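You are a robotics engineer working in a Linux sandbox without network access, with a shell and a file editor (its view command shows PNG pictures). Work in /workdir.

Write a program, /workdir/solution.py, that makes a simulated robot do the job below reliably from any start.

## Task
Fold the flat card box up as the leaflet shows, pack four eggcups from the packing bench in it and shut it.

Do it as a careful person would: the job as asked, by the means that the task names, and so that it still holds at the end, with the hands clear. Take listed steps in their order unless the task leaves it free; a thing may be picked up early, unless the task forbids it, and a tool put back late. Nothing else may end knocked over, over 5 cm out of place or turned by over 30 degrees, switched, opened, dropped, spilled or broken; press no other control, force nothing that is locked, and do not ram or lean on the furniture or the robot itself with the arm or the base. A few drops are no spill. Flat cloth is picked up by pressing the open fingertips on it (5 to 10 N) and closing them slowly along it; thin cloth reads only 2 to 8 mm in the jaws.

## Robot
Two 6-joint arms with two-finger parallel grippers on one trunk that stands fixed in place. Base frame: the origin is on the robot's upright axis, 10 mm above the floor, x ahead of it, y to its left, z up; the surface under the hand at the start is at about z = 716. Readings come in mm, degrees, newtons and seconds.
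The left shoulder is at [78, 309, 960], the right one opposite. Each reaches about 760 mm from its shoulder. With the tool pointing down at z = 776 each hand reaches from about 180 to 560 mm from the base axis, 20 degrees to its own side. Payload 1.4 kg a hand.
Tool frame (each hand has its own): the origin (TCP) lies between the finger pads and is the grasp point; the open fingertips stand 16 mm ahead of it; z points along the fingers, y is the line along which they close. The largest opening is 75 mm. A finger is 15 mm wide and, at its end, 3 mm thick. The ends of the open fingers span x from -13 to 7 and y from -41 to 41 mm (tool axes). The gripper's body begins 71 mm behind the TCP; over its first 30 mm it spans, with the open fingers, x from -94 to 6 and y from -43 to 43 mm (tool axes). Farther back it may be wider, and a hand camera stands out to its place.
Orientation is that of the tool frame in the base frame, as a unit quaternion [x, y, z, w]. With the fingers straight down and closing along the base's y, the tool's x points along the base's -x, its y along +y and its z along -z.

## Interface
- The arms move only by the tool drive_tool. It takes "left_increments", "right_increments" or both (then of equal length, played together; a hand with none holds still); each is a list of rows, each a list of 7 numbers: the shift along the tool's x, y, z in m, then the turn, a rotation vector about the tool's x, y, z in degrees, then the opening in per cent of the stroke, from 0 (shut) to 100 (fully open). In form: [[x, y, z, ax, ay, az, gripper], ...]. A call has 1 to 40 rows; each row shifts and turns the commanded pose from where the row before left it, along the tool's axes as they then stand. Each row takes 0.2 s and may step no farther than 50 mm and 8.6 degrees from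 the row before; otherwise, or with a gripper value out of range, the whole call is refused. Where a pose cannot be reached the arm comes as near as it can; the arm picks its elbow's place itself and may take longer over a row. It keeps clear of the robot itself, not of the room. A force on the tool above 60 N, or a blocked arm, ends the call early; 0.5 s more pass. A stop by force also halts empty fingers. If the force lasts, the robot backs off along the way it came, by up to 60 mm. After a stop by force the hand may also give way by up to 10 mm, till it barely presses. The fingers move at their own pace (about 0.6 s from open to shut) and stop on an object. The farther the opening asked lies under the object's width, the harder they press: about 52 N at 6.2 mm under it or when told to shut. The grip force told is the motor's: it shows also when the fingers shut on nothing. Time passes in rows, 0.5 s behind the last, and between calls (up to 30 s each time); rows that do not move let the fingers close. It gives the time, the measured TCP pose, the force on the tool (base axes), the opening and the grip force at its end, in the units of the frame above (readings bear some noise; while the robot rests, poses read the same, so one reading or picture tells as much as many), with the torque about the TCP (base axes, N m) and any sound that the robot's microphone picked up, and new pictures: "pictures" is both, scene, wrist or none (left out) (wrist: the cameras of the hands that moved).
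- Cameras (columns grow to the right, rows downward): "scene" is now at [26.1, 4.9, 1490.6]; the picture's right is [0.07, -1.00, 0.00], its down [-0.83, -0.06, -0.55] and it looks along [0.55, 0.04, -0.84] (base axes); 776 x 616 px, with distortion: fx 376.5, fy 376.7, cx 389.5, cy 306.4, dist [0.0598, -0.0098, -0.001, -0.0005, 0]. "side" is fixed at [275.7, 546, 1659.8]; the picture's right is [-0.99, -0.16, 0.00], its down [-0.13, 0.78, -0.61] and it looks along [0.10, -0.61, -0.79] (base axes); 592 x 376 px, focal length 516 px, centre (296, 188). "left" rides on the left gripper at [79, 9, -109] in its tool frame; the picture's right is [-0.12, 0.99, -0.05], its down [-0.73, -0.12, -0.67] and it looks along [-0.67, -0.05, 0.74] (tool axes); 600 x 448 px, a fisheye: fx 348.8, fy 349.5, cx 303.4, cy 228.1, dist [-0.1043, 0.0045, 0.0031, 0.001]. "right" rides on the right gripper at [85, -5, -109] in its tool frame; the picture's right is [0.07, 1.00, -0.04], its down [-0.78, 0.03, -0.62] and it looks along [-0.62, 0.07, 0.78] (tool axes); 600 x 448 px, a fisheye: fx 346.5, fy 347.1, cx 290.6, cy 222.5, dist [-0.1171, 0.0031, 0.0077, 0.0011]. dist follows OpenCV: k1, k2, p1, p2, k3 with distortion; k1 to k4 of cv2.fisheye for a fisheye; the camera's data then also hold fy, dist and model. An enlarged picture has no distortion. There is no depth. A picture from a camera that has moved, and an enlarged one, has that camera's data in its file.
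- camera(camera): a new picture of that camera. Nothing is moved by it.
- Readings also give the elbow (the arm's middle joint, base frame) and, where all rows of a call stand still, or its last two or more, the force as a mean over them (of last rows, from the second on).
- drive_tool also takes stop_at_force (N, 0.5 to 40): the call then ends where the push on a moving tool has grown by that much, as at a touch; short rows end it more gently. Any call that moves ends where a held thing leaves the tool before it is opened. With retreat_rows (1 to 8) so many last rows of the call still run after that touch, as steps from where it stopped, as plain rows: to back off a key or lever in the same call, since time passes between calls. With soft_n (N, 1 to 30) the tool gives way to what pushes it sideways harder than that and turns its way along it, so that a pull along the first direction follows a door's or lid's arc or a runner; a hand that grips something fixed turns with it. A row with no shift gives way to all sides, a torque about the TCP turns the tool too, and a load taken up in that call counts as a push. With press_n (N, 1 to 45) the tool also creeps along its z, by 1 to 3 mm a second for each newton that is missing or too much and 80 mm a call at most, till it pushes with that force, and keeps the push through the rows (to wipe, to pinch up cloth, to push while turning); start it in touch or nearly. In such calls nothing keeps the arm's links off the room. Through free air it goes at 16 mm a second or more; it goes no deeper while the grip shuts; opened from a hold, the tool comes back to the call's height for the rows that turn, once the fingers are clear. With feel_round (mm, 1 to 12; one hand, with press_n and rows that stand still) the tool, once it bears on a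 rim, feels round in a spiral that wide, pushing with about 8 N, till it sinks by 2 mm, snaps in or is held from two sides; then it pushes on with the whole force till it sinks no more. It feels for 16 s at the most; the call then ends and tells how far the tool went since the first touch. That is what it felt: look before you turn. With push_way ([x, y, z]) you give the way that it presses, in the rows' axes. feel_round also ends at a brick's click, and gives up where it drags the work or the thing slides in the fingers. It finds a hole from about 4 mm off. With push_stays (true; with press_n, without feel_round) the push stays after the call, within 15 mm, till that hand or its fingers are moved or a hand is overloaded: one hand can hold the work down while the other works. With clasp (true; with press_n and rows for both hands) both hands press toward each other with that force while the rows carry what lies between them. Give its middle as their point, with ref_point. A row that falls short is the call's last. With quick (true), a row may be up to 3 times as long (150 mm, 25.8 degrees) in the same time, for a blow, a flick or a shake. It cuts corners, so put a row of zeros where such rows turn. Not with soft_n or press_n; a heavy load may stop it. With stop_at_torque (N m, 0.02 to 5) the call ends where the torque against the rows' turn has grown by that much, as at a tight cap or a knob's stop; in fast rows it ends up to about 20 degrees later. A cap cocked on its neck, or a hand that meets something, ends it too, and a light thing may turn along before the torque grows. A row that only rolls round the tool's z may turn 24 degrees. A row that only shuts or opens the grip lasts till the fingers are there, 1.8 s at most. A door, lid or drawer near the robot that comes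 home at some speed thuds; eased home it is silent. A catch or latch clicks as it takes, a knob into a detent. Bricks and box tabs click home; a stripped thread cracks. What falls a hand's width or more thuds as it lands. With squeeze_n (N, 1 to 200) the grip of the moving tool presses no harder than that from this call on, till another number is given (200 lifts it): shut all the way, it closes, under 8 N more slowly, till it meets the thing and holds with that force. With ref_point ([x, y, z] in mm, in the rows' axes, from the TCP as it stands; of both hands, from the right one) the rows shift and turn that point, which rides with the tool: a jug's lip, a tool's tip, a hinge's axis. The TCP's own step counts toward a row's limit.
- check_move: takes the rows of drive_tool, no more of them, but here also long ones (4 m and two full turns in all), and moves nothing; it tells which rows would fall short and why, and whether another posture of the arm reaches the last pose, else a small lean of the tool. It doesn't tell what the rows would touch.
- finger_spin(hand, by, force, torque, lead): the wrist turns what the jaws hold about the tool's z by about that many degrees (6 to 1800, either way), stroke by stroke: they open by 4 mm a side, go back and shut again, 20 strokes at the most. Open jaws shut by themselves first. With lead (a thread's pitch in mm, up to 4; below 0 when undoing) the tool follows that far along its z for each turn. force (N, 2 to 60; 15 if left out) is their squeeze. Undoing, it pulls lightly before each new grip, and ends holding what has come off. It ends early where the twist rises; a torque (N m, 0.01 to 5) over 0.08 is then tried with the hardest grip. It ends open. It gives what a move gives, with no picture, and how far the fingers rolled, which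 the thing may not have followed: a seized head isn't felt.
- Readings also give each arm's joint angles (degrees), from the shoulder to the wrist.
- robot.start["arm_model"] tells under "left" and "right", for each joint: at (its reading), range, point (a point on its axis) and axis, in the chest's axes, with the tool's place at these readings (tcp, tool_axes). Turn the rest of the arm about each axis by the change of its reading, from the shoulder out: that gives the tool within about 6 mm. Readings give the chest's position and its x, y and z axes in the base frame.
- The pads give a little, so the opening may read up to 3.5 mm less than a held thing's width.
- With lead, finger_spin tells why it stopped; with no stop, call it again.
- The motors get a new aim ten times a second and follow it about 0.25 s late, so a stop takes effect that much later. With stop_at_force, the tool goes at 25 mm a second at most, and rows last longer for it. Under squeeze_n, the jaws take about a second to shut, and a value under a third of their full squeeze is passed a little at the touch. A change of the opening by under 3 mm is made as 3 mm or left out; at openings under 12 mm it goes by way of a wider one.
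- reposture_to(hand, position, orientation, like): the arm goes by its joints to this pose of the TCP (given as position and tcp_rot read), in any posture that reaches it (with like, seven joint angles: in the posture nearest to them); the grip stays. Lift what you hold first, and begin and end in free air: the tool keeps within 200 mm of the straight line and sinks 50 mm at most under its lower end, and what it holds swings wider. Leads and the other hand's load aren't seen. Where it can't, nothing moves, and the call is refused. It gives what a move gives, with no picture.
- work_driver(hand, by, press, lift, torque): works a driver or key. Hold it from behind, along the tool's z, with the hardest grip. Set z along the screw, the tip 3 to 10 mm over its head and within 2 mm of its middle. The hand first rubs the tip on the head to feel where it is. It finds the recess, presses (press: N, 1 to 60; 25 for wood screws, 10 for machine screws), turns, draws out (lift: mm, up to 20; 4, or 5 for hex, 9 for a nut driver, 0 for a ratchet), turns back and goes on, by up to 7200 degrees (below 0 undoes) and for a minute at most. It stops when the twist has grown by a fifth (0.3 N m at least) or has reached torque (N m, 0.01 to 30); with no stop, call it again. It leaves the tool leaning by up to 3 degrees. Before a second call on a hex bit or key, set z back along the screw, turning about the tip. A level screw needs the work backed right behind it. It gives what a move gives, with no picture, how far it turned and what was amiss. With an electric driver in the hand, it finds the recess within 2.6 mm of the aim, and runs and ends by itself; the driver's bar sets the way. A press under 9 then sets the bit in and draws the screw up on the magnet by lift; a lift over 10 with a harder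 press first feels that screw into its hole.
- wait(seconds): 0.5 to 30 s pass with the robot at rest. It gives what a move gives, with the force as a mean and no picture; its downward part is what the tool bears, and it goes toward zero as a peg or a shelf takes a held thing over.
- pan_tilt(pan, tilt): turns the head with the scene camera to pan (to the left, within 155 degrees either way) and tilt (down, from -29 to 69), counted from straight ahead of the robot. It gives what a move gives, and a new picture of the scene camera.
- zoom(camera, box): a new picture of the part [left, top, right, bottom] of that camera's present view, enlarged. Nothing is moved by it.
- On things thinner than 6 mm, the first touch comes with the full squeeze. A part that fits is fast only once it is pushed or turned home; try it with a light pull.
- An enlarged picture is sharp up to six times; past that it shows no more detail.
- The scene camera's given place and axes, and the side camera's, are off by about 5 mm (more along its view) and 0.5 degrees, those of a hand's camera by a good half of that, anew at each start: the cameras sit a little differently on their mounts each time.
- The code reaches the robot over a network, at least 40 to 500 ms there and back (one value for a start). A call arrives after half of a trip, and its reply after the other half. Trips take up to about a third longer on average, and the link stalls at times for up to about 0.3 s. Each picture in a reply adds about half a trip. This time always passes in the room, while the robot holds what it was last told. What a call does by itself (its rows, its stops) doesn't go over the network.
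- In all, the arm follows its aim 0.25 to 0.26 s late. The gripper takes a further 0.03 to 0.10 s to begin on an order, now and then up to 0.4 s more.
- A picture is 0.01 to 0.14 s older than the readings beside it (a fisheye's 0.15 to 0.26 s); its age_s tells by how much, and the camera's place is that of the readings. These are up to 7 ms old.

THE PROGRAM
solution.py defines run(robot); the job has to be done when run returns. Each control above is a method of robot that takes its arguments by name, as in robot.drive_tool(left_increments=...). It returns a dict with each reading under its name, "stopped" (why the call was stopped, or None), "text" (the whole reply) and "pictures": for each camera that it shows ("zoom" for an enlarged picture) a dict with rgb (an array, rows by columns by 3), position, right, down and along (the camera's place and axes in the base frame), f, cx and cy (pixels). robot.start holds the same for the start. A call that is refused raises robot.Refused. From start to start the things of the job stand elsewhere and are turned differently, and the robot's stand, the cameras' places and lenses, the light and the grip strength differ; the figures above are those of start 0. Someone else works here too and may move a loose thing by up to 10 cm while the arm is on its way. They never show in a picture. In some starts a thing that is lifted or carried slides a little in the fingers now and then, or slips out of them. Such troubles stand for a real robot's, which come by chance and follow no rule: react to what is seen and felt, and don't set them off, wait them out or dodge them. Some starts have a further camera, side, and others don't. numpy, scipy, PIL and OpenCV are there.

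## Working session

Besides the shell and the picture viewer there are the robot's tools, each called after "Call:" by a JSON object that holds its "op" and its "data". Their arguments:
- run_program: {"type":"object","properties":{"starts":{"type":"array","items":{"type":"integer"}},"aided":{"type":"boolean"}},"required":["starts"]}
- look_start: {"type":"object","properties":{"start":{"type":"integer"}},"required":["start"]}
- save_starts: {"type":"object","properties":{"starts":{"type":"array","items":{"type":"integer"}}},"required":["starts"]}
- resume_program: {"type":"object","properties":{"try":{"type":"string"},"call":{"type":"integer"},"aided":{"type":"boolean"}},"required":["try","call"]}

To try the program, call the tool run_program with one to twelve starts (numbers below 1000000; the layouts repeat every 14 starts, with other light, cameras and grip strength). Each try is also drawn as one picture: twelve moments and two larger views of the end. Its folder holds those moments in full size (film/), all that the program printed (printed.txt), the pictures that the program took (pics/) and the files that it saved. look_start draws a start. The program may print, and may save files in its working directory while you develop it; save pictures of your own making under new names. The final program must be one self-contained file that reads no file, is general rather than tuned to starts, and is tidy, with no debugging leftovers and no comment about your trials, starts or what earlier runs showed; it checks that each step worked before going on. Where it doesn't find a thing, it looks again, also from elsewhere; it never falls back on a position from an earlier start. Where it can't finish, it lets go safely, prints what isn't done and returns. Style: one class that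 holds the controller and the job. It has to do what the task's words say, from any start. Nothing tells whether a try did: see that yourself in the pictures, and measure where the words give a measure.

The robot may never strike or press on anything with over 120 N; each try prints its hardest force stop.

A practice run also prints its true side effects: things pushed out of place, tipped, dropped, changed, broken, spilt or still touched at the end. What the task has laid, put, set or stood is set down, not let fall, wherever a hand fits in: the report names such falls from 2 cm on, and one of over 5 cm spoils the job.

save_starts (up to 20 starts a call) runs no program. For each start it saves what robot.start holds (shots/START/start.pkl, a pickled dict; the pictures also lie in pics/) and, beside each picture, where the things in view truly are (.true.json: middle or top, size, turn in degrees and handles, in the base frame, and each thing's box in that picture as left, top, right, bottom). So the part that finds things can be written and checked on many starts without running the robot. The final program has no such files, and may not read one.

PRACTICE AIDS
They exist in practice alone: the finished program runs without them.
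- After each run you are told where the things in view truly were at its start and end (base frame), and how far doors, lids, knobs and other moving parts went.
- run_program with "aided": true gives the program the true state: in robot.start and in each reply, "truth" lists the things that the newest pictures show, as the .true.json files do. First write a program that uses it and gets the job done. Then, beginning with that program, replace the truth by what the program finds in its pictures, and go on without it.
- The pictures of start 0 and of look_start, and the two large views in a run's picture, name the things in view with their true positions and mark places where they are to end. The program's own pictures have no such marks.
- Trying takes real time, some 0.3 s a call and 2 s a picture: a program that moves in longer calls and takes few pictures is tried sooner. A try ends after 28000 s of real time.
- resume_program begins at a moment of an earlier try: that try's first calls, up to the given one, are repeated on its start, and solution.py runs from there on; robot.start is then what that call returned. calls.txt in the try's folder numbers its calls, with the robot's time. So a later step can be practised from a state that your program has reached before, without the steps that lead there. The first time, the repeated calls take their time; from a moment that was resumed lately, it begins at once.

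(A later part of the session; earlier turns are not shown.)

```bash
cd /workdir; cat src/a_base.py src/b_kin.py
```

```text
"""Fold a flat mailer box as its leaflet shows, pack four eggcups in it and shut it.

Lengths are in mm, angles in degrees, forces in N.  The box frame has its origin on the bench under the
middle of the box's floor, X across the box (away from the robot), Y toward the front wall and Z up.
"""
import re
from collections import namedtuple
from contextlib import suppress
from itertools import product

import cv2
import numpy as np
from scipy.ndimage import map_coordinates
from scipy.spatial.distance import cdist
from scipy.spatial.transform import Rotation

EX, EY, EZ = np.eye(3)
HANDS = ("left", "right")
OTHER = {"left": "right", "right": "left"}

# The arms.
JOINTS = [0, 1, 3, 4, 5, 6]                              # the readings that belong to real joints
STIFFNESS = np.radians([80, 80, 80, 10, 10, 10]) * 1000  # N mm per degree
FLEX = np.array([0.03, 0.03, 0.06, 0.45, 0.55, 0.55]) / 1000  # degrees per N mm that the readings don't show
GIVE = (22.0, 183.0)                                     # the most that a joint and the tool are made to give way
LAG = np.array([0.2, 0.7, 0.45, 0.3, 0.33, 0.3])         # how far friction keeps a joint behind its aim
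SLACK = (np.r_[LAG, np.zeros(12)],                       # friction, sag and the aim's offset, with their doubt
         np.diag(np.r_[LAG / 2, LAG / 2, 4, 4, 4, 0.5, 0.5, 0.5] ** 2))
TIP = np.array([0.0, 0.0, 16.0])                         # between the fingertips, in the tool frame
STROKE = 75.0
SAFE = 75.0                                              # the height at which a hand clears all things
ALOFT = 90.0                                             # how high an eggcup is carried
PRESS = 35.0
MOMENT, KEEP = 145.0, 0.55
CUP_HEIGHT, CUP_RADIUS = 34.0, 25.5

# A place on a hand's way: fingertips, tool axes, opening, and the force and torque to be exerted there.
FREE = np.zeros(6)
Way = namedtuple("Way", "point axes grip force", defaults=(None, FREE))

# The flat blank.  Each panel: parent, a point of its crease, the crease's direction and its outline.
THICK = 3.0
PANELS = {
    "floor": (None, (0, 0), (1, 0), [(-81.5, -86.5), (81.5, -86.5), (81.5, 86.5), (-81.5, 86.5)]),
    "front": ("floor", (0, 86.5), (1, 0), [(-82, 86.5), (82, 86.5), (82, 138), (-82, 138)]),
    "rim": ("front", (0, 138), (1, 0), [(-78.5, 138), (78.5, 138), (78.5, 144.5), (-78.5, 144.5)]),
    "inner": ("rim", (0, 144.5), (1, 0), [(-78.5, 144.5), (78.5, 144.5), (75.3, 191.4), (61, 191.4), (59.5, 194.2),
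                                          (29, 194.2), (27.5, 191.4), (-27.5, 191.4), (-29, 194.2),
                                          (-59.5, 194.2), (-61, 191.4), (-75.3, 191.4)]),
    "back": ("floor", (0, -86.5), (-1, 0), [(81, -86.5), (-81, -86.5), (-81, -137), (81, -137)]),
    "lid": ("back", (0, -137), (-1, 0), [(76.7, -137), (-76.7, -137), (-76.7, -299), (76.7, -299)]),
    "flap": ("lid", (0, -299), (-1, 0), [(71, -299), (-71, -299), (-60, -339), (60, -339)]),
}
for _name, _s in (("far", 1), ("near", -1)):
    for _part, _parent, _pivot, _axis, _outline in (
            ("side", "floor", (81.5, 0), (0, -_s), [(81.5, 83), (81.5, -83), (131.7, -83), (131.7, 83)]),
            ("front ear", _name + " side", (107, 83), (1, 0),
             [(84, 83), (129.7, 83), (129.7, 122), (119.7, 141.4), (84, 141.4)]),
            ("back ear", _name + " side", (107, -83), (-1, 0),
             [(129.7, -83), (84, -83), (84, -141), (119.5, -141), (129.7, -121.5)]),
            ("wing", "lid", (77, -216), (0, -_s), [(77, -143), (77, -290.5), (118.6, -273.7), (118.6, -189),
                                                   (103, -161), (94, -151), (86, -145.5)])):
        PANELS[f"{_name} {_part}"] = (_parent, (_s * _pivot[0], _pivot[1]), _axis,
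                                      [(_s * x, y) for x, y in _outline][::_s])
RAISED = 11                                              # the angle from which on a finger gets behind a panel
CREASES = list(PANELS)[1:]
FLAPS = {"far side": (0, 50.2), "near side": (180, 50.2), "far wing": (0, 41.6), "near wing": (180, 41.6),
         "inner": (90, 53.4), "flap": (-90, 40.0)}       # which way the free panels point, and their widths
SLOTS = [[(s * x, y) for x, y in [(26.5, 76.5), (26.5, 81.2), (62.2, 81.2), (62.2, 76.5)]][::s] for s in (1, -1)]

MAP_ORIGIN = np.array([120.0, -850.0])                   # the corner of the view of the bench from above
PLACES = np.mgrid[280:720:6, -60:560:6].reshape(2, -1).T  # where an eggcup might be stood

# Where each unknown stands in the estimate.
ARM = {"left": np.arange(0, 45), "right": np.arange(45, 90)}
MOUNT = {"left": np.arange(90, 96), "right": np.arange(96, 102), "scene": np.arange(102, 108)}
BOX = np.arange(108, 112)                                # x, y, the bench's height, the turn
FOLD = {name: 112 + i for i, name in enumerate(CREASES)}
JITTER = 112 + len(CREASES) + np.arange(6)               # what is amiss with one picture's pose alone
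UNKNOWNS = JITTER[-1] + 1


def unit(v):
    v = np.asarray(v, float)
    return v / np.maximum(np.linalg.norm(v, axis=-1, keepdims=True), 1e-12)


def skew(v):
    return np.array([[0, -v[2], v[1]], [v[2], 0, -v[0]], [-v[1], v[0], 0]])


def turn(vector):
    """The rotation matrix of a rotation vector."""
    angle = float(np.sqrt(np.dot(vector, vector)))
    if angle < 1e-9:
        return np.eye(3)
    k, t = skew(np.asarray(vector) / angle), np.radians(angle)
    return np.eye(3) + np.sin(t) * k + (1 - np.cos(t)) * k @ k


def turn_vector(matrix):
    return np.degrees(Rotation.from_matrix(matrix).as_rotvec())


def heading(angle):
    return np.array([np.cos(np.radians(angle)), np.sin(np.radians(angle)), 0.0])


def bearing(v):
    return float(np.degrees(np.arctan2(v[1], v[0])))


def down(yaw, lean=0.0, toward=0.0):
    """Tool axes: fingers down with the camera looking along yaw, then leant so that they point toward a bearing."""
    return turn(lean * heading(toward - 90)) @ turn(yaw * EZ) @ np.diag([-1.0, 1.0, -1.0])


def project(picture, local):
    """The pixels of points that are given in a camera's own axes."""
    x, y, z = np.moveaxis(np.asarray(local, float), -1, 0)
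    k = picture.get("dist")
    if picture.get("model") == "fisheye":
        r = np.hypot(x, y) + 1e-9
        t = np.minimum(np.arctan2(r, z), 1.5)
        s = t * (1 + k[0] * t ** 2 + k[1] * t ** 4 + k[2] * t ** 6 + k[3] * t ** 8) / r
        x, y = x * s, y * s
    else:
        x, y = x / np.maximum(z, 1e-3), y / np.maximum(z, 1e-3)
        if k is not None:
            r = np.minimum(x * x + y * y, 3)
            s = 1 + k[0] * r + k[1] * r ** 2 + k[4] * r ** 3
            x, y = (x * s + 2 * k[2] * x * y + k[3] * (r + 2 * x * x),
                    y * s + 2 * k[3] * x * y + k[2] * (r + 2 * y * y))
    return np.stack([picture["f"] * x + picture["cx"], picture.get("fy", picture["f"]) * y + picture["cy"]], -1)


def sample(image, pixels):
    """An image's values at pixels; NaN outside it."""
    at = [pixels[..., 1], pixels[..., 0]]
    if image.ndim == 2:
        return map_coordinates(image, at, order=1, cval=np.nan)
    return np.stack([map_coordinates(image[..., i], at, order=1, cval=np.nan) for i in range(image.shape[2])], -1)


def branch(name):
    """A panel and all that hang on it."""
    return [name] + [leaf for child in CREASES if PANELS[child][0] == name for leaf in branch(child)]


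def chart():
    """A map of the flat blank with two pixels to the mm that holds each panel's number, or -1."""
    image = np.full((1400, 600), -1, np.int32)
    for i, outline in [*enumerate(panel[3] for panel in PANELS.values()), *((-1, slot) for slot in SLOTS)]:
        cv2.fillPoly(image, [np.int32(np.round(2 * np.add(outline, (150, 350))))], i)
    return image


def panel_at(points, image=chart()):
    column, row = np.clip(np.round(2 * (points[..., :2] + (150, 350))), 0, (599, 1399)).astype(int).T
    return image[row, column]


def edge_samples(name):
    """Points along a flat panel's edges, the way out of it at each, and the crease that lies there, or -1."""
    points, outs = [], []
    for outline in [PANELS[name][3]] + (SLOTS if name == "floor" else []):
        corners = np.array([(*p, THICK / 2) for p in outline])
        for a, b in zip(corners, np.roll(corners, -1, 0)):
            length = np.linalg.norm(b - a)
            for t in np.linspace(3, length - 3, int(length / 6)) if length > 8 else []:
                points.append(a + t * unit(b - a))
                outs.append(np.cross(unit(b - a), EZ))
    points, outs = np.array(points), np.array(outs)
    beyond = panel_at(points + outs)
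    return points, outs, np.where(beyond < 0, -1, np.maximum(beyond, list(PANELS).index(name)) - 1)


EDGES = {name: edge_samples(name) for name in PANELS if name != "rim"}


class BoxPacker:
    """The controller of two soft arms, an estimate of arms, cameras and box, and the job itself."""

    def __init__(self, robot):
        self.robot = robot
        self.reply = robot.start
        self.model = {}
        for hand in HANDS:
            m, chest = robot.start["arm_model"][hand], np.array(robot.start["chest position"])
            self.model[hand] = dict(
                at=np.array(m["at"])[JOINTS], range=np.array(m["range"])[JOINTS],
                point=np.array(m["point"])[JOINTS] + chest, axis=unit(np.array(m["axis"])[JOINTS]),
                tcp=np.array(m["tcp"]) + chest, axes=Rotation.from_matrix(np.array(m["tool_axes"]).T).as_matrix())
            self.model[hand]["range"][2, 0] = 20                         # the elbow stays bent
        spread = np.full(UNKNOWNS, 0.01)
        for hand in HANDS:
            spread[ARM[hand]] = [2, 2, 2, 3, 3, 3] + [0.1, 0.15, 0.8] + [6.0] * 3 + [0.5] * 3 + ([1.0] * 3 + [0.3] * 3) * 5
            spread[MOUNT[hand]] = [3.0] * 3 + [0.3] * 3
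        spread[MOUNT["scene"]] = [5, 5, 10, 0.5, 0.5, 0.5]
        spread[BOX] = [100, 100, 15, 30]
        self.state, self.doubt = np.zeros(UNKNOWNS), np.diag(spread ** 2)
        self.state[BOX] = (450, -150, 724, 0)
        self.goal, self.aim, self.force = {}, {}, {}                     # the joints' goal, the pose told, the load
        self.lead = {hand: np.zeros(6) for hand in HANDS}                # which way each joint last turned
        self.slack = {hand: SLACK for hand in HANDS}
        self.cups, self.laden, self.clicks = [], False, 0
        self.grip = {hand: min(STROKE, self.reply[hand + "_opening"]) for hand in HANDS}
        for hand in HANDS:
            self.settle(hand)

    # ------------------------------------------------------------------ kinematics

    def chain(self, hand, q, flaws=None):
        """TCP and tool axes, then each joint's point and axis and each link's turn, at joint angles q."""
        m = self.model[hand]
        axes, shift, points, pivots, links = np.eye(3), np.zeros(3), [], [], []
        for i, (point, axis) in enumerate(zip(m["point"], m["axis"])):
            points.append(axes @ point + shift)
            pivots.append(axes @ axis)
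            links.append(axes)
            step = turn(axis * (q[i] - m["at"][i]))
            if flaws is not None:
                shift = shift + axes @ flaws[i, :3]
                step = turn(flaws[i, 3:]) @ step
            shift, axes = shift + axes @ (point - step @ point), axes @ step
        return axes @ m["tcp"] + shift, axes @ m["axes"], np.array(points), np.array(pivots), links

    def weight_torques(self, hand, q):
        """Roughly what the arm's own weight loads its three pitch joints with, in N m."""
        _, axes, points, pivots, _ = self.chain(hand, q)
        centres = np.array([points[1] + points[2], points[2] + points[3], points[3] + points[5],
                            2 * points[5] + 40 * axes[:, 2]]) / 2
        weights, outward = np.array([14.0, 10.0, 8.0, 7.0]), skew(pivots[1]) @ EZ
        return np.array([weights[j:] @ ((centres[j:] - points[j + 1]) @ outward) for j in range(3)]) / 1000

    def true_pose(self, hand, q):
        """Where the TCP truly is at readings q, by the estimate of the arm's errors."""
        errors = self.state[ARM[hand]]
        bent = q + errors[:6]
        bent[1:4] += errors[6:9] * self.weight_torques(hand, q)
        return self.chain(hand, bent, errors[9:].reshape(6, 6))[:2]

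    def error_slopes(self, hand, q, point):
        """How a point that rides on the tool shifts and turns with each of the arm's errors (6 by 45)."""
        _, _, points, pivots, links = self.chain(hand, q)
        joints = np.vstack([np.radians(np.cross(pivots, point - points)).T, pivots.T])
        blocks = [joints, joints[:, 1:4] * self.weight_torques(hand, q)]
        for origin, link in zip(points, links):
            blocks.append(np.block([[link, -np.radians(skew(point - origin)) @ link], [np.zeros((3, 3)), link]]))
        return np.hstack(blocks)

    def solve(self, hand, point, axes, q=None, pose=None):
        """The joint angles that put the fingertips at point, with these axes as near as may be, and the miss."""
        m = self.model[hand]
        low, high = (m["range"] + (0 if pose else (4, -4))).T
        if q is None:
            way = bearing(point - m["point"][0])
            roll = (way - bearing(np.cross(axes[:, 1], EZ) - axes[:, 0]) + 180) % 360 - 180
            q = np.array([way * m["axis"][0, 2], 45, 90, 40, 90, np.clip(roll, -110, 110) * m["axis"][0, 2]])
        for _ in range(25):
            tcp, now = (pose or self.true_pose)(hand, q)[:2]
            tip = tcp + now @ TIP
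            miss = np.r_[point - tip, 30 * np.radians(turn_vector(axes @ now.T))]
            if np.linalg.norm(miss) < 0.02:
                break
            _, _, points, pivots, _ = self.chain(hand, q)
            slopes = np.vstack([np.cross(pivots, tip - points).T, 30 * pivots.T])
            for _ in range(3):
                step = np.degrees(np.linalg.solve(slopes.T @ slopes + np.eye(6), slopes.T @ miss))
                stuck = np.where(step < 0, q <= low, q >= high) & (step != 0)
                if not stuck.any():
                    break
                slopes[:, stuck] = 0
            last, q = q, np.clip(q + step / max(1, np.abs(step).max() / 25), low, high)
            if np.abs(q - last).max() < 0.003:
                break
        return q, float(np.linalg.norm(miss))

    def read_pose(self, hand):
        return np.array(self.reply[hand + "_position"]), Rotation.from_quat(self.reply[hand + "_tcp_rot"]).as_matrix()

    def joints(self, hand):
        """The joints' readings, made finer by the reading of the tool's pose."""
        tcp, axes = self.read_pose(hand)
        rough = np.array(self.reply[hand + "_joint angles"])[JOINTS]
        return self.solve(hand, tcp + axes @ TIP, axes, rough, self.chain)[0]

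    def posture(self, hand):
        """The joint angles without what the load has added to their readings."""
        return self.joints(hand) - FLEX * STIFFNESS * self.strain(hand)

    def tip(self, hand, q=None):
        """Where the fingertips truly are, and the tool's axes."""
        tcp, axes = self.true_pose(hand, self.posture(hand) if q is None else q)
        return tcp + axes @ TIP, axes

    def levers(self, hand, q):
        tcp, axes, points, pivots, _ = self.chain(hand, q)
        return np.hstack([np.cross(pivots, tcp + axes @ TIP - points), pivots])

    def strain(self, hand):
        """How far each joint is behind what it was told."""
        q, (tcp, axes) = self.joints(hand), self.aim[hand]
        return self.solve(hand, tcp + axes @ TIP, axes, q, self.chain)[0] - q

    def felt(self, hand):
        """The force that the fingertips exert, from how far the soft joints have given way."""
        q, force = self.joints(hand), self.force[hand]
        give = self.levers(hand, q) / STIFFNESS[:, None]
        more = self.strain(hand) - self.slack_slopes(hand, q) @ self.slack[hand][0] - give @ force
        return force[:3] + np.linalg.lstsq(give[:, :3] / LAG[:, None], more / LAG, rcond=None)[0]

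    @staticmethod
    def tool_balls(grip):
        """Balls (x, y, z, radius) that cover a hand in its tool frame: 24 for the gripper, then camera and wrist."""
        finger = [(0, 1, 10, 6), (-3, 2, -2, 8), (-3, 5, -18, 10), (-22, 5, -18, 10), (-6, 10, -36, 13),
                  (-34, 8, -36, 13), (-8, 12, -58, 16), (-44, 12, -58, 16), (-80, 12, -60, 16)]
        return np.array([(x, s * (y + grip / 2), z, r) for s in (1, -1) for x, y, z, r in finger]
                        + [(x, y, -82, 24) for x in (-10, -44, -78) for y in (-27, 27)]
                        + [(87, 0, -120, 24), (50, 0, -122, 12), (25, 0, -122, 12), (0, 0, -122, 12),
                           (-44, 0, -110, 34), (-44, 0, -145, 34), (-44, 0, -178, 34)], float)

    def hang(self, axes):
        """How far the lowest part of a hand with these axes hangs below the middle of its fingertips."""
        balls = self.tool_balls(STROKE)
        return (balls[:, 3] - (balls[:, :3] - TIP) @ axes[2]).max()

    def balls(self, hand, q, grip, pose=None):
        """Balls that cover the hand and then the arm."""
        tcp, axes, points, pivots, _ = self.chain(hand, q)
        tcp, axes = pose or (tcp, axes)
        tool = self.tool_balls(grip)
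        tool[:, :3] = tcp + tool[:, :3] @ axes.T
        neck = tcp + axes @ [-44, 0, -206]
        ahead = pivots[4] * np.sign(pivots[4] @ (points[4] - neck))
        above = np.cross(unit(points[3] - points[2]), pivots[2])
        arm = [(*neck + 30 * ahead, 36), (*neck + 65 * ahead, 40), (*(points[3] + points[4]) / 2, 36)]
        arm += [(*points[3] + t * (points[2] + 60 * above - points[3]), 43) for t in np.linspace(0, 1, 8)]
        arm += [(*points[2] + t * (points[1] - points[2]), 48) for t in np.linspace(0, 1, 7)]
        return np.vstack([tool, arm])

    @staticmethod
    def gap(first, second):
        return (np.linalg.norm(first[:, None, :3] - second[:, :3], axis=2) - first[:, None, 3] - second[:, 3]).min()

    @staticmethod
    def trunk_gap(balls):
        """How far the hand keeps from the plate that carries the arms."""
        x, _, z, r = balls[:34].T
        return (np.hypot(np.maximum(x - 155, 0), np.maximum(z - 850, 0)) - r).min()
```

```bash
cd /workdir; cat src/c_move.py src/d_see.py
```

```text
    # ------------------------------------------------------------------ motion

    def play(self, tracks, **options):
        """Drives the hands along steps of (joint angles, opening, force), leading friction and load by the aim."""
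        for hand, other in OTHER.items():
            if other not in tracks and self.force[other][2] < -10:      # a hand that holds braces against the other
                tracks = {**tracks, other: [(self.goal[other], self.grip[other],
                                             np.r_[-0.85 * force[:2], self.force[other][2:]])
                                            for _, _, force in tracks[hand]]}
        rows = [(i, row) for i, step in enumerate(zip(*tracks.values())) for row in self.rows(dict(zip(tracks, step)))]
        for first in range(0, len(rows), 40):
            self.call("drive_tool", **options,
                      **{hand + "_increments": [row[hand] for _, row in rows[first:first + 40]] for hand in tracks})
            trouble = self.reply["stopped"] or next((key for key in self.reply if "out of reach" in key), None)
            if trouble:
                for hand in sorted(tracks, key=lambda hand: -self.force[hand][2]):
                    self.settle(hand)
                if "held thing" not in trouble:
                    raise RuntimeError(f"a move was cut short: {trouble}")
                done = rows[min(first + int(re.search(r"\d+", trouble)[0]), len(rows)) - 1][0]
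                return self.play({hand: track[done + 1:] or track[-1:] for hand, track in tracks.items()}, **options)

    def settle(self, hand):
        """Tells a hand to be where it is, so that it bears no load and its aim is known."""
        self.aim[hand], self.goal[hand], self.force[hand] = self.read_pose(hand), self.joints(hand), FREE
        with suppress(self.robot.Refused):
            self.call("reposture_to", hand=hand, position=self.reply[hand + "_position"],
                      orientation=self.reply[hand + "_tcp_rot"], like=self.reply[hand + "_joint angles"])

    def rows(self, step):
        """The robot's rows that take the hands on to a step."""
        moves = {}
        for hand, (q, grip, force) in step.items():
            self.lead[hand] = np.clip(self.lead[hand] + 12 * (q - self.goal[hand]), -1, 1)
            self.goal[hand], self.grip[hand], self.force[hand] = q, grip, force
            told = q + self.slack_slopes(hand, q) @ self.slack[hand][0] + self.give(hand, q, force)
            told = np.clip(told, *(self.model[hand]["range"] + (3, -3)).T)
            (start, was), self.aim[hand] = self.aim[hand], self.chain(hand, told)[:2]
            moves[hand] = (was.T @ (self.aim[hand][0] - start), turn_vector(was.T @ self.aim[hand][1]))
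        parts = 1 + int(np.max(np.linalg.norm(list(moves.values()), axis=2) / (49, 8.5)))
        return [{hand: np.r_[shift @ turn(spin * i / parts) / parts / 1000, spin / parts,
                             100 * self.grip[hand] / STROKE].tolist() for hand, (shift, spin) in moves.items()}
                for i in range(parts)]

    def give(self, hand, q, force):
        """How far the joints' aims must lie beyond them for the hand to exert a force."""
        levers = self.levers(hand, q)
        give = levers @ force / STIFFNESS
        give /= max(1, np.abs(give).max() / GIVE[0], np.linalg.norm(np.radians(give) @ levers[:, :3]) / GIVE[1])
        return give * (1 + FLEX * STIFFNESS)

    def call(self, control, **arguments):
        reply = getattr(self.robot, control)(**arguments)
        self.clicks += "".join(re.findall(r"heard.*", reply["text"])).count("click")
        if "left_position" in reply:
            self.reply = reply
        return reply

    def move(self, ways, pace=20.0, **options):
        """Takes the hands through their lists of ways in straight lines, in step, by pace mm a row."""
        tracks = {hand: [] for hand in ways}
        last = {hand: Way(*self.tip(hand, self.goal[hand]), self.grip[hand], self.force[hand]) for hand in ways}
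        for k in range(max(len(w) for w in ways.values())):
            ahead = {hand: w[min(k, len(w) - 1)] for hand, w in ways.items()}
            spins = {hand: turn_vector(last[hand].axes.T @ way.axes) for hand, way in ahead.items()}
            parts = 1 + int(max(max(np.linalg.norm(way.point - last[hand].point) / pace,
                                    np.linalg.norm(spins[hand]) / min(7.0, pace)) for hand, way in ahead.items()))
            for hand, way in ahead.items():
                old, q = last[hand], tracks[hand][-1][0] if tracks[hand] else self.goal[hand]
                way = way._replace(grip=old.grip if way.grip is None else way.grip)
                for t in np.arange(1, parts + 1) / parts:
                    q, miss = self.solve(hand, old.point + t * (way.point - old.point),
                                         old.axes @ turn(t * spins[hand]), q)
                    if miss > 3:
                        raise RuntimeError(f"the {hand} hand cannot reach {way.point.round()}")
                    tracks[hand].append((q, way.grip, old.force + t * (way.force - old.force)))
                last[hand] = way
        self.play(tracks, **options)

    def swing(self, hand, way):
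        """Takes a hand through free air by its joints, without letting it dip."""
        start, (end, miss) = self.goal[hand], self.solve(hand, way.point, way.axes)
        if miss > 3:
            raise RuntimeError(f"the {hand} hand cannot reach {way.point.round()}")
        path = np.linspace(start, end, 3 + int(np.abs((end - start) / [4, 4, 5, 6, 6, 7]).max()))
        poses = [self.tip(hand, q) for q in path]
        heights = np.array([point[2] - self.hang(axes) for point, axes in poses])
        lifts = np.maximum(np.linspace(heights[0], heights[-1], len(path)) - heights, 0)
        self.play({hand: [(self.solve(hand, point + lift * EZ, axes, q)[0],
                           self.grip[hand] if way.grip is None else way.grip, FREE)
                          for q, (point, axes), lift in zip(path, poses, lifts)][1:]})
        self.gauge_slack(hand)

    def slack_slopes(self, hand, q):
        """How the joints' shortfall in free air grows with their friction, their sag and the aim's offset."""
        _, _, points, pivots, _ = self.chain(hand, q)
        twists = np.vstack([np.radians(np.cross(pivots, (400, 0, 760) - points)).T, pivots.T])
        return np.hstack([np.diag(self.lead[hand]), np.eye(6), np.linalg.inv(twists)])

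    def gauge_slack(self, hand):
        """Learns from the shortfall that a move through free air has left."""
        q, (slack, doubt) = self.goal[hand], self.slack[hand]
        slopes, scatter = self.slack_slopes(hand, q), np.linalg.inv(self.levers(hand, q).T) * np.repeat((30, 0.15), 3)
        gain = doubt @ slopes.T @ np.linalg.inv(slopes @ doubt @ slopes.T + scatter @ scatter.T + 0.02 * np.eye(6))
        self.slack[hand] = (slack + gain @ (self.strain(hand) - slopes @ slack),
                            doubt - gain @ slopes @ doubt + SLACK[1] / 400)

    # ------------------------------------------------------------------ the estimate

    def frames(self, state=None):
        """For each panel, the turn and shift that take points of the flat blank to the room."""
        state = self.state if state is None else state
        frames = {"floor": (turn(state[BOX[3]] * EZ), state[BOX[:3]])}
        for name in CREASES:
            parent, pivot, axis, _ = PANELS[name]
            pivot, step = np.array([*pivot, THICK / 2]), turn(np.array([*axis, 0]) * state[FOLD[name]])
            axes, shift = frames[parent]
            frames[name] = (axes @ step, shift + axes @ (pivot - step @ pivot))
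        return frames

    def spot(self, x, y, z=0.0):
        """A point of the box frame in the room."""
        return self.state[BOX[:3]] + turn(self.state[BOX[3]] * EZ) @ [x, y, z]

    def shoot(self, camera, box=None, head=None):
        """A new picture, with what is needed to tell where it was truly taken from."""
        if box is not None:
            picture = self.call("zoom", camera=camera, box=[int(v) for v in box])["pictures"]["zoom"]
        elif head is not None:
            picture = self.call("pan_tilt", pan=head[0], tilt=head[1])["pictures"][camera]
        else:
            picture = self.call("camera", camera=camera)["pictures"][camera]
        place = np.array(picture["position"], float)
        axes = Rotation.from_matrix(np.array([picture["right"], picture["down"], picture["along"]]).T).as_matrix()
        red = cv2.GaussianBlur(picture["rgb"][..., 0].astype(np.float32), (0, 0), 0.9)
        picture = dict(picture, camera=camera, told=(place, axes), red=red)
        if camera in HANDS:
            tcp, tool = self.read_pose(camera)
            picture.update(q=self.posture(camera), told=(tool.T @ (place - tcp), tool.T @ axes))
        picture["arms"] = {hand: (self.posture(hand), self.reply[hand + "_opening"]) for hand in HANDS}
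        return picture

    def eye(self, picture):
        """A picture's true place and axes, and how these shift and turn with the unknowns."""
        camera, (place, axes) = picture["camera"], picture["told"]
        error = self.state[MOUNT[camera]] + picture.get("jitter", self.state[JITTER])
        place, axes = place + axes @ error[:3], axes @ turn(error[3:])
        slopes = np.zeros((6, UNKNOWNS))
        if camera in HANDS:
            tcp, tool = self.true_pose(camera, picture["q"])
            place, axes = tcp + tool @ place, tool @ axes
            slopes[:, ARM[camera]] = self.error_slopes(camera, picture["q"], place)
        slopes[:, MOUNT[camera]] = slopes[:, JITTER] = np.kron(np.eye(2), axes)
        return place, axes, slopes

    def pixels(self, picture, points):
        place, axes, _ = self.eye(picture)
        return project(picture, (points - place) @ axes)

    def pixel_slopes(self, picture, points, owners=None):
        """How the pixels of points move with the unknowns (points by 2 by unknowns); owners names their panels."""
        place, axes, slopes = self.eye(picture)
        rays = points - place
        lens = np.stack([project(picture, (rays + e / 2) @ axes) - project(picture, (rays - e / 2) @ axes)
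                         for e in np.eye(3)], -1)
        moves = np.radians(np.cross(rays[:, :, None], slopes[None, 3:], axis=1)) - slopes[:3]
        if owners is not None:
            moves[:, :, BOX[:3]] += np.eye(3)
            moves[:, :, BOX[3]] += np.radians(np.cross(EZ, points - self.state[BOX[:3]]))
            for name, (turned, shift) in list(self.frames().items())[1:]:
                riders = np.isin(owners, branch(name))
                pivot, axis = turned @ [*PANELS[name][1], THICK / 2] + shift, turned @ [*PANELS[name][2], 0]
                moves[riders, :, FOLD[name]] = np.radians(np.cross(axis, points[riders] - pivot))
        return lens @ moves

    def correct(self, prior, slopes, misses, weights):
        """One step from the present estimate to the best fit of prior and misses; gives the doubt that is left."""
        root = np.linalg.cholesky(self.doubt + 1e-9 * np.eye(UNKNOWNS))
        scaled = (slopes * np.sqrt(weights)[:, None]) @ root
        doubt = root @ np.linalg.inv(np.eye(UNKNOWNS) + scaled.T @ scaled) @ root.T
        self.state = prior + doubt @ slopes.T @ (weights * (misses + slopes @ (self.state - prior)))
        return (doubt + doubt.T) / 2

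    def forget(self, unknowns, spreads, values=None):
        self.doubt[unknowns], self.doubt[:, unknowns] = 0, 0
        self.doubt[unknowns, unknowns] = np.square(spreads)
        if values is not None:
            self.state[unknowns] = values

    def arm_balls(self, picture):
        """The balls of both arms that may hide things in a picture."""
        if "balls" not in picture:
            balls = [self.balls(hand, q, grip, self.true_pose(hand, q)) for hand, (q, grip) in picture["arms"].items()]
            picture["balls"] = np.vstack([b[:24] if hand == picture["camera"] else b for hand, b in zip(HANDS, balls)])
        return picture["balls"]

    def behind_arms(self, picture, place, points):
        balls = self.arm_balls(picture)
        centres, reach = balls[:, :3] - place, np.linalg.norm(points - place, axis=1)[:, None]
        along = unit(points - place) @ centres.T
        return ((np.sum(centres ** 2, 1) - along ** 2 < (1.15 * balls[:, 3] + 3) ** 2)
                & (along > 0) & (along < reach + 10)).any(1)

    def outline(self, picture, place, state, names):
        """The edges in view: points, ways from light to dark, tangents, panels, and which are cuts that show flutes."""
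        frames, folds, rows = self.frames(state), np.r_[state[list(FOLD.values())], 90], []
        for name in (name for name in EDGES if name in names):
            (middle, flat, crease), (axes, shift) = EDGES[name], frames[name]
            middle, out = middle @ axes.T + shift, flat @ axes.T
            face = axes[:, 2] * np.sign((place - shift - THICK / 2 * axes[:, 2]) @ axes[:, 2]) + 0 * out
            cut = (np.sum(unit(place - middle) * out, 1) > 0.5) & (out[:, 2] > 0.6) & (crease < 0)
            fluted = cut & (np.abs(flat[:, 0]) > 0.6)
            plain = ~cut & (face[:, 2] > (0.3 if name.endswith(" ear") else -0.4)) & (np.abs(folds[crease]) > 40)
            for chosen, depth, way in ((plain, THICK / 2, out), (cut, 0, -face), (cut & ~fluted, 0, face)):
                rows.append([values[chosen] for values in
                             (middle + depth * face, way, np.cross(out, face), np.full(len(out), name), fluted)])
        points, outs, _, owners, _ = columns = [np.concatenate(column) for column in zip(*rows)]
        hidden = self.behind_arms(picture, place, points)
        for i, (name, (axes, shift)) in enumerate(frames.items()):
            start, end = (points + 0.4 * outs - shift) @ axes, (place - shift) @ axes
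            for level in (0, THICK):
                t = (level - start[:, 2]) / (end[2] - start[:, 2] + 1e-9)
                hidden |= (t > 1e-3) & (t < 1) & (panel_at(start + t[:, None] * (end - start)) == i) & (owners != name)
        return [column[~hidden] for column in columns]

    def contrasts(self, picture, state, names, span):
        """The edges in view (points, panels, ways across them in the picture) and their contrast at steps across."""
        place, axes, _ = self.eye(picture)
        points, outs, tangents, owners, fluted = self.outline(picture, place, state, names)
        at, off, along = (project(picture, (points + step - place) @ axes) for step in (0, outs, tangents))
        along = unit(along - at)
        across = along[:, ::-1] * (1, -1)
        across *= np.sign(np.sum((off - at) * across, 1))[:, None]
        inside = ((at > 8) & (at < np.array(picture["red"].shape[::-1]) - 9)).all(1)
        inside &= unit(points - place) @ axes[:, 2] > 0.6
        steps = np.arange(-span - 1.5, span + 1.6, 0.25)
        strips = np.array([sample(picture["red"], (at + aside * along)[:, None] + steps[:, None] * across[:, None])
                           for aside in range(-6, 7, 2)])
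        drop = strips.mean(0)[:, :-12] - strips.mean(0)[:, 12:]
        contrast = np.nan_to_num(np.where(fluted[:, None], 2 * strips.std(0)[:, 6:-6], drop))
        self.at = at[inside]  # DEV
        return points[inside], owners[inside], across[inside], steps[6:-6], contrast[inside]

    def fit(self, picture, names=PANELS):
        """Corrects the estimate by the card's edges in a picture; gives how many were found, of how many."""
        self.forget(JITTER, np.repeat((1.5, 0.3) if picture["camera"] in HANDS else (0.2, 0.02), 3), 0)
        prior = self.state.copy()
        picture.pop("jitter", None)
        for span in (80, 54, 36, 24, 16, 10, 6, 4, 3):
            points, owners, across, steps, contrast = self.contrasts(picture, self.state, names, span)
            if len(points) < 20:
                self.state = prior
                return 0, len(points)
            slopes = np.einsum("ni,niu->nu", across, self.pixel_slopes(picture, points, owners))
            limit = np.minimum(span, 3 + 3 * np.sqrt(np.sum(slopes @ self.doubt * slopes, 1)))
            contrast *= np.abs(steps) <= limit[:, None]
            misses = steps[contrast.argmax(1)]
            found = (contrast.max(1) > 12) & (np.abs(misses) < limit - 0.3)
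            guess, left = self.state, misses
            for scale in (span, span / 2, span / 4, span / 4):
                self.state = guess
                doubt = self.correct(prior, slopes, misses, found / (1 + (left / scale) ** 2) ** 2 / (2 * scale) ** 2)
                left = misses - slopes @ (self.state - guess)
        good = int(np.sum(found & (np.abs(left) < 1.5)))
        if good < max(20, 0.4 * len(points)):
            self.state = prior
            return 0, len(points)
        self.doubt, picture["jitter"], self.state[JITTER] = doubt, self.state[JITTER], 0
        return good, len(points)

    def support(self, pictures, name, angle):
        """How well the pictures bear out the card's edges, were a crease folded to this angle."""
        state, total = self.state.copy(), 0
        state[FOLD[name]] = angle
        for picture in pictures:
            *_, steps, contrast = self.contrasts(picture, state, branch(name), 3)
            total += np.sum((np.minimum(contrast / 25, 1) * (1 - (steps / 5) ** 2)).max(1, initial=0) - 0.4)
        return total

    def measure(self, pictures, folds):
        """Measures the box's place and the folds that were worked on, which are given with their likely angles."""
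        still = set(PANELS).difference(*map(branch, folds))
        self.forget([FOLD[name] for name in folds], 4, list(folds.values()))
        self.forget([FOLD[name] for name in FOLD if name not in folds], 1.5)
        self.forget(BOX[[0, 1, 3]], (8, 8, 3))
        doubt = self.doubt.copy()
        if not sum(self.fit(picture, still)[0] for picture in pictures):
            return False
        for name, likely in folds.items():
            angles = np.arange(-60 if name.endswith(" ear") else 0, min(likely + 50, 101), 2.5)
            supports = [self.support(pictures, name, angle) - min(2, abs(angle - likely) / 15) for angle in angles]
            self.state[FOLD[name]] = angles[np.argmax(supports)]
        self.doubt = doubt
        return sum(self.fit(picture)[0] for picture in pictures) > 25

    def gauge_mount(self, hand):
        """Corrects a hand camera's place on its bracket by where it sees the fingertips over the card."""
        ahead = bearing(self.spot(0, 0) - self.model[hand]["point"][0]) - self.state[BOX[3]]
        self.visit(hand, self.way(32 * EZ - 50 * heading(ahead) - 10 * EY, down(ahead, 20, ahead), STROKE))
        whole = self.shoot(hand)
        for side in (1, -1):
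            tcp, tool = self.true_pose(hand, whole["q"])
            apex = (tcp + tool @ [6.5, side * (self.reply[hand + "_opening"] / 2 + 1.5), TIP[2]])[None]
            picture = self.shoot(hand, np.tile(self.pixels(whole, apex)[0], 2) + (-52, -39, 52, 39))
            light = cv2.GaussianBlur(picture["rgb"][..., 0], (0, 0), 2)
            _, labels = cv2.connectedComponents(np.uint8(light < np.mean(np.percentile(light, (3, 70)))))
            rows, columns = np.nonzero(labels == np.bincount(labels[-1], minlength=2)[1:].argmax() + 1)
            if len(rows) < 2000:
                continue
            miss = (columns[rows < rows.min() + 15].mean(), rows.min()) - self.pixels(picture, apex)[0]
            slopes = self.pixel_slopes(picture, apex)[0]
            slopes[:, np.r_[ARM[hand], JITTER]] = 0
            if np.linalg.norm(miss) < 200:
                self.doubt = self.correct(self.state, slopes, miss, np.full(2, 1 / 16))

    def bench_map(self, picture, lift=0.0, corner=MAP_ORIGIN, shape=(400, 800), step=2.0):
        """The picture as seen from straight above; the pixel at row r and column c shows corner + step (r, c)."""
        grid = corner + step * np.moveaxis(np.indices(shape), 0, -1)
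        at = self.pixels(picture, np.dstack([grid, np.full(shape, self.state[BOX[2]] + lift)])).astype(np.float32)
        return cv2.remap(picture["rgb"].astype(np.float32), at[..., 0], at[..., 1], cv2.INTER_LINEAR)

    def corners(self):
        """The corners of each panel in the room."""
        return [np.array([(*p, THICK / 2) for p in PANELS[name][3]]) @ axes.T + shift
                for name, (axes, shift) in self.frames().items()]

    def find_box(self, picture):
        """Sets the box's place to where its shape best fits a light, yellow patch; gives that fit."""
        view, eye, middle = self.bench_map(picture), self.eye(picture)[0], self.spot(0, 0)
        yellow = cv2.copyMakeBorder(np.clip(1.5 * view[..., 0] - view[..., 2] - 0.3 * view[..., 1], 0, None),
                                    170, 170, 170, 170, cv2.BORDER_REPLICATE)
        fits = []
        for angle in np.arange(-60, 60.1, 2.5):
            self.state[BOX[3]], shape = angle, np.zeros((381, 381), np.float32)
            for corners in self.corners():
                shadow = eye + (corners - eye) * (middle[2] - eye[2]) / (corners[:, 2:] - eye[2])
                cv2.fillPoly(shape, [np.int32(np.round((shadow - middle)[:, 1::-1] / 2)) + 190], 1)
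            kernel = shape - cv2.GaussianBlur(shape, (0, 0), 6)
            _, score, _, at = cv2.minMaxLoc(cv2.matchTemplate(yellow, 2 * kernel / np.abs(kernel).sum(), cv2.TM_CCORR))
            fits.append((score, *MAP_ORIGIN + 2 * (np.array(at[::-1]) + 20), angle))
        self.forget(BOX[[0, 1, 3]], (30, 30, 5), max(fits)[1:])
        return max(fits)[0]

    def overview(self):
        """An enlarged picture of the box from the head."""
        at = self.pixels(self.scene, np.vstack(self.corners()))
        half = max(np.ptp(at, axis=0) / (2, 1.6)) + 22
        return self.shoot("scene", np.tile((at.min(0) + at.max(0)) / 2, 2) + half * np.array([-1, -0.8, 1, 0.8]))

    def find_paper(self, picture):
        """The places that white things such as the leaflet cover: as light as the card, but bluer."""
        view = cv2.blur(self.bench_map(picture), (3, 3))[::4, ::4]
        card = sample(picture["rgb"].astype(float), self.pixels(picture, self.spot(0, 0)[None]))[0]
        white = (view[..., 1] > 0.8 * card[1]) & (view[..., 2] * card[0] > 1.15 * card[2] * view[..., 0])
        places = MAP_ORIGIN + 8 * np.argwhere(cv2.morphologyEx(np.uint8(white), cv2.MORPH_OPEN, np.ones((3, 3))))
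        return np.vstack([places[places[:, 0] > 400], (1000, 0)])

    def find_cups(self, picture, middle=(480, 100), half=400):
        """The feet of the eggcups about a place, the clearest first.  Each shows as a light ring with a dark inside."""
        def shifted(image, by):
            return np.roll(image, -np.round(by[:2]).astype(int), (0, 1))

        corner = np.subtract(middle[:2], half)
        view = self.bench_map(picture, CUP_HEIGHT, corner, (2 * half, 2 * half), 1.0)
        light, rings = np.log(cv2.GaussianBlur(view[..., 1:].mean(2), (0, 0), 1.2) + 20), np.zeros((4, *view.shape[:2]))
        for out in map(heading, range(0, 360, 10)):
            ridge = np.clip(light - np.maximum(shifted(light, -6 * out) + 0.05, shifted(light, 5 * out)), -0.05, 0.2)
            rings += [shifted(ridge, radius * out) / (36 * 0.2) for radius in (20, 21.5, 23, 24.5)]
        score, cups = cv2.GaussianBlur(rings.max(0), (0, 0), 1), []
        while score.max() > 0.3:
            at = np.unravel_index(score.argmax(), score.shape)
            self.scores = getattr(self, "scores", []) + [score.max()]  # DEV
            cups.append(np.r_[corner + at, self.state[BOX[2]]])
            cv2.circle(score, (int(at[1]), int(at[0])), 40, 0, -1)
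        self.rest = score.max()  # DEV
        return cups

    def find_fallen_cup(self, picture, near, half):
        """Where an eggcup lies on its side, the bearing of its mouth, and how clearly it shows.

        Its glaze is greener than the bench and its foot is redder.
        """
        corner, eye = near[:2] - half, self.eye(picture)[0] - near
        places = corner + np.moveaxis(np.indices((2 * half, 2 * half)), 0, -1)
        free = np.all([places @ normal[:2] > offset - over for (normal, offset), over in zip(self.edges, (30, -5))]
                      + [np.linalg.norm(places - cup[:2], axis=2) > 38 for cup in self.cups], 0)
        view = np.log(cv2.blur(self.bench_map(picture, CUP_RADIUS, corner, free.shape, 1.0), (3, 3)) + 10)
        tints = view[..., ::2] - view[..., 1:2]
        red, blue = np.moveaxis(tints - np.median(tints[free], 0), 2, 0) / 0.12
        glaze = np.float32(free * np.clip(-red, -0.5, np.clip(2 - 1.5 * blue, 0, 1)))
        fits = []
        for mouth in range(0, 360, 10):
            ring = np.array([turn(angle * heading(mouth)) @ EZ for angle in range(0, 360, 15)])
            shape = np.zeros((91, 91), np.float32)
            for along in np.linspace(-0.5, 0.5, 70) * np.copysign(CUP_HEIGHT, eye @ heading(mouth)):
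                disc = along * heading(mouth) + min(24.5, along + 35) * ring
                shadow = eye + (disc - eye) * eye[2] / (eye[2] - disc[:, 2:])
                cv2.fillPoly(shape, [np.int32(np.round(shadow[:, 1::-1])) + 45], 1 if along > -9 else -0.3)
            kernel = shape - cv2.GaussianBlur(shape, (0, 0), 7)
            _, score, _, at = cv2.minMaxLoc(cv2.filter2D(glaze, -1, kernel / np.sum(kernel * shape)))
            fits.append((places[at[::-1]], mouth, score))
        place, mouth, score = max(fits, key=lambda fit: fit[2])
        return np.r_[place, near[2]], mouth, score

    def find_edge(self, picture, inward, middle, least):
        """The nearest strong, straight change of colour beyond the eggcups, as (inward normal, offset)."""
        light, edges = np.log(picture["rgb"] + 20.0), []
        for normal in map(heading, inward + np.arange(-15, 15.1, 1)):
            offsets = min(cup @ normal for cup in self.cups) - np.arange(10, 400, 2)
            along = np.cross(EZ, normal)
            points = (offsets[:, None, None] * normal + (middle @ along + np.arange(-200, 200, 4)[:, None]) * along
                      + self.state[BOX[2]] * EZ)
            strips = sample(light, self.pixels(picture, points)).reshape(len(offsets), 10, -1, 3).mean(2)
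            sums = np.cumsum(np.nan_to_num(strips, nan=3), 0)
            steps = np.median(np.linalg.norm(sums[12:] - 2 * sums[6:-6] + sums[:-12], axis=2), 1) / 6
            edges += [(step, offset - middle @ normal, normal, offset) for step, offset in zip(steps, offsets[6:] - 1)]
        least = min(least, 0.8 * max(edge[0] for edge in edges))
        strong = [edge for edge in edges if edge[0] > least]
        nearest = max(edge[1] for edge in strong)
        self.rest = max((edge for edge in strong if edge[1] > nearest - 20), key=lambda edge: edge[0])[0]  # DEV
        return max((edge for edge in strong if edge[1] > nearest - 20), key=lambda edge: edge[0])[2:]
```

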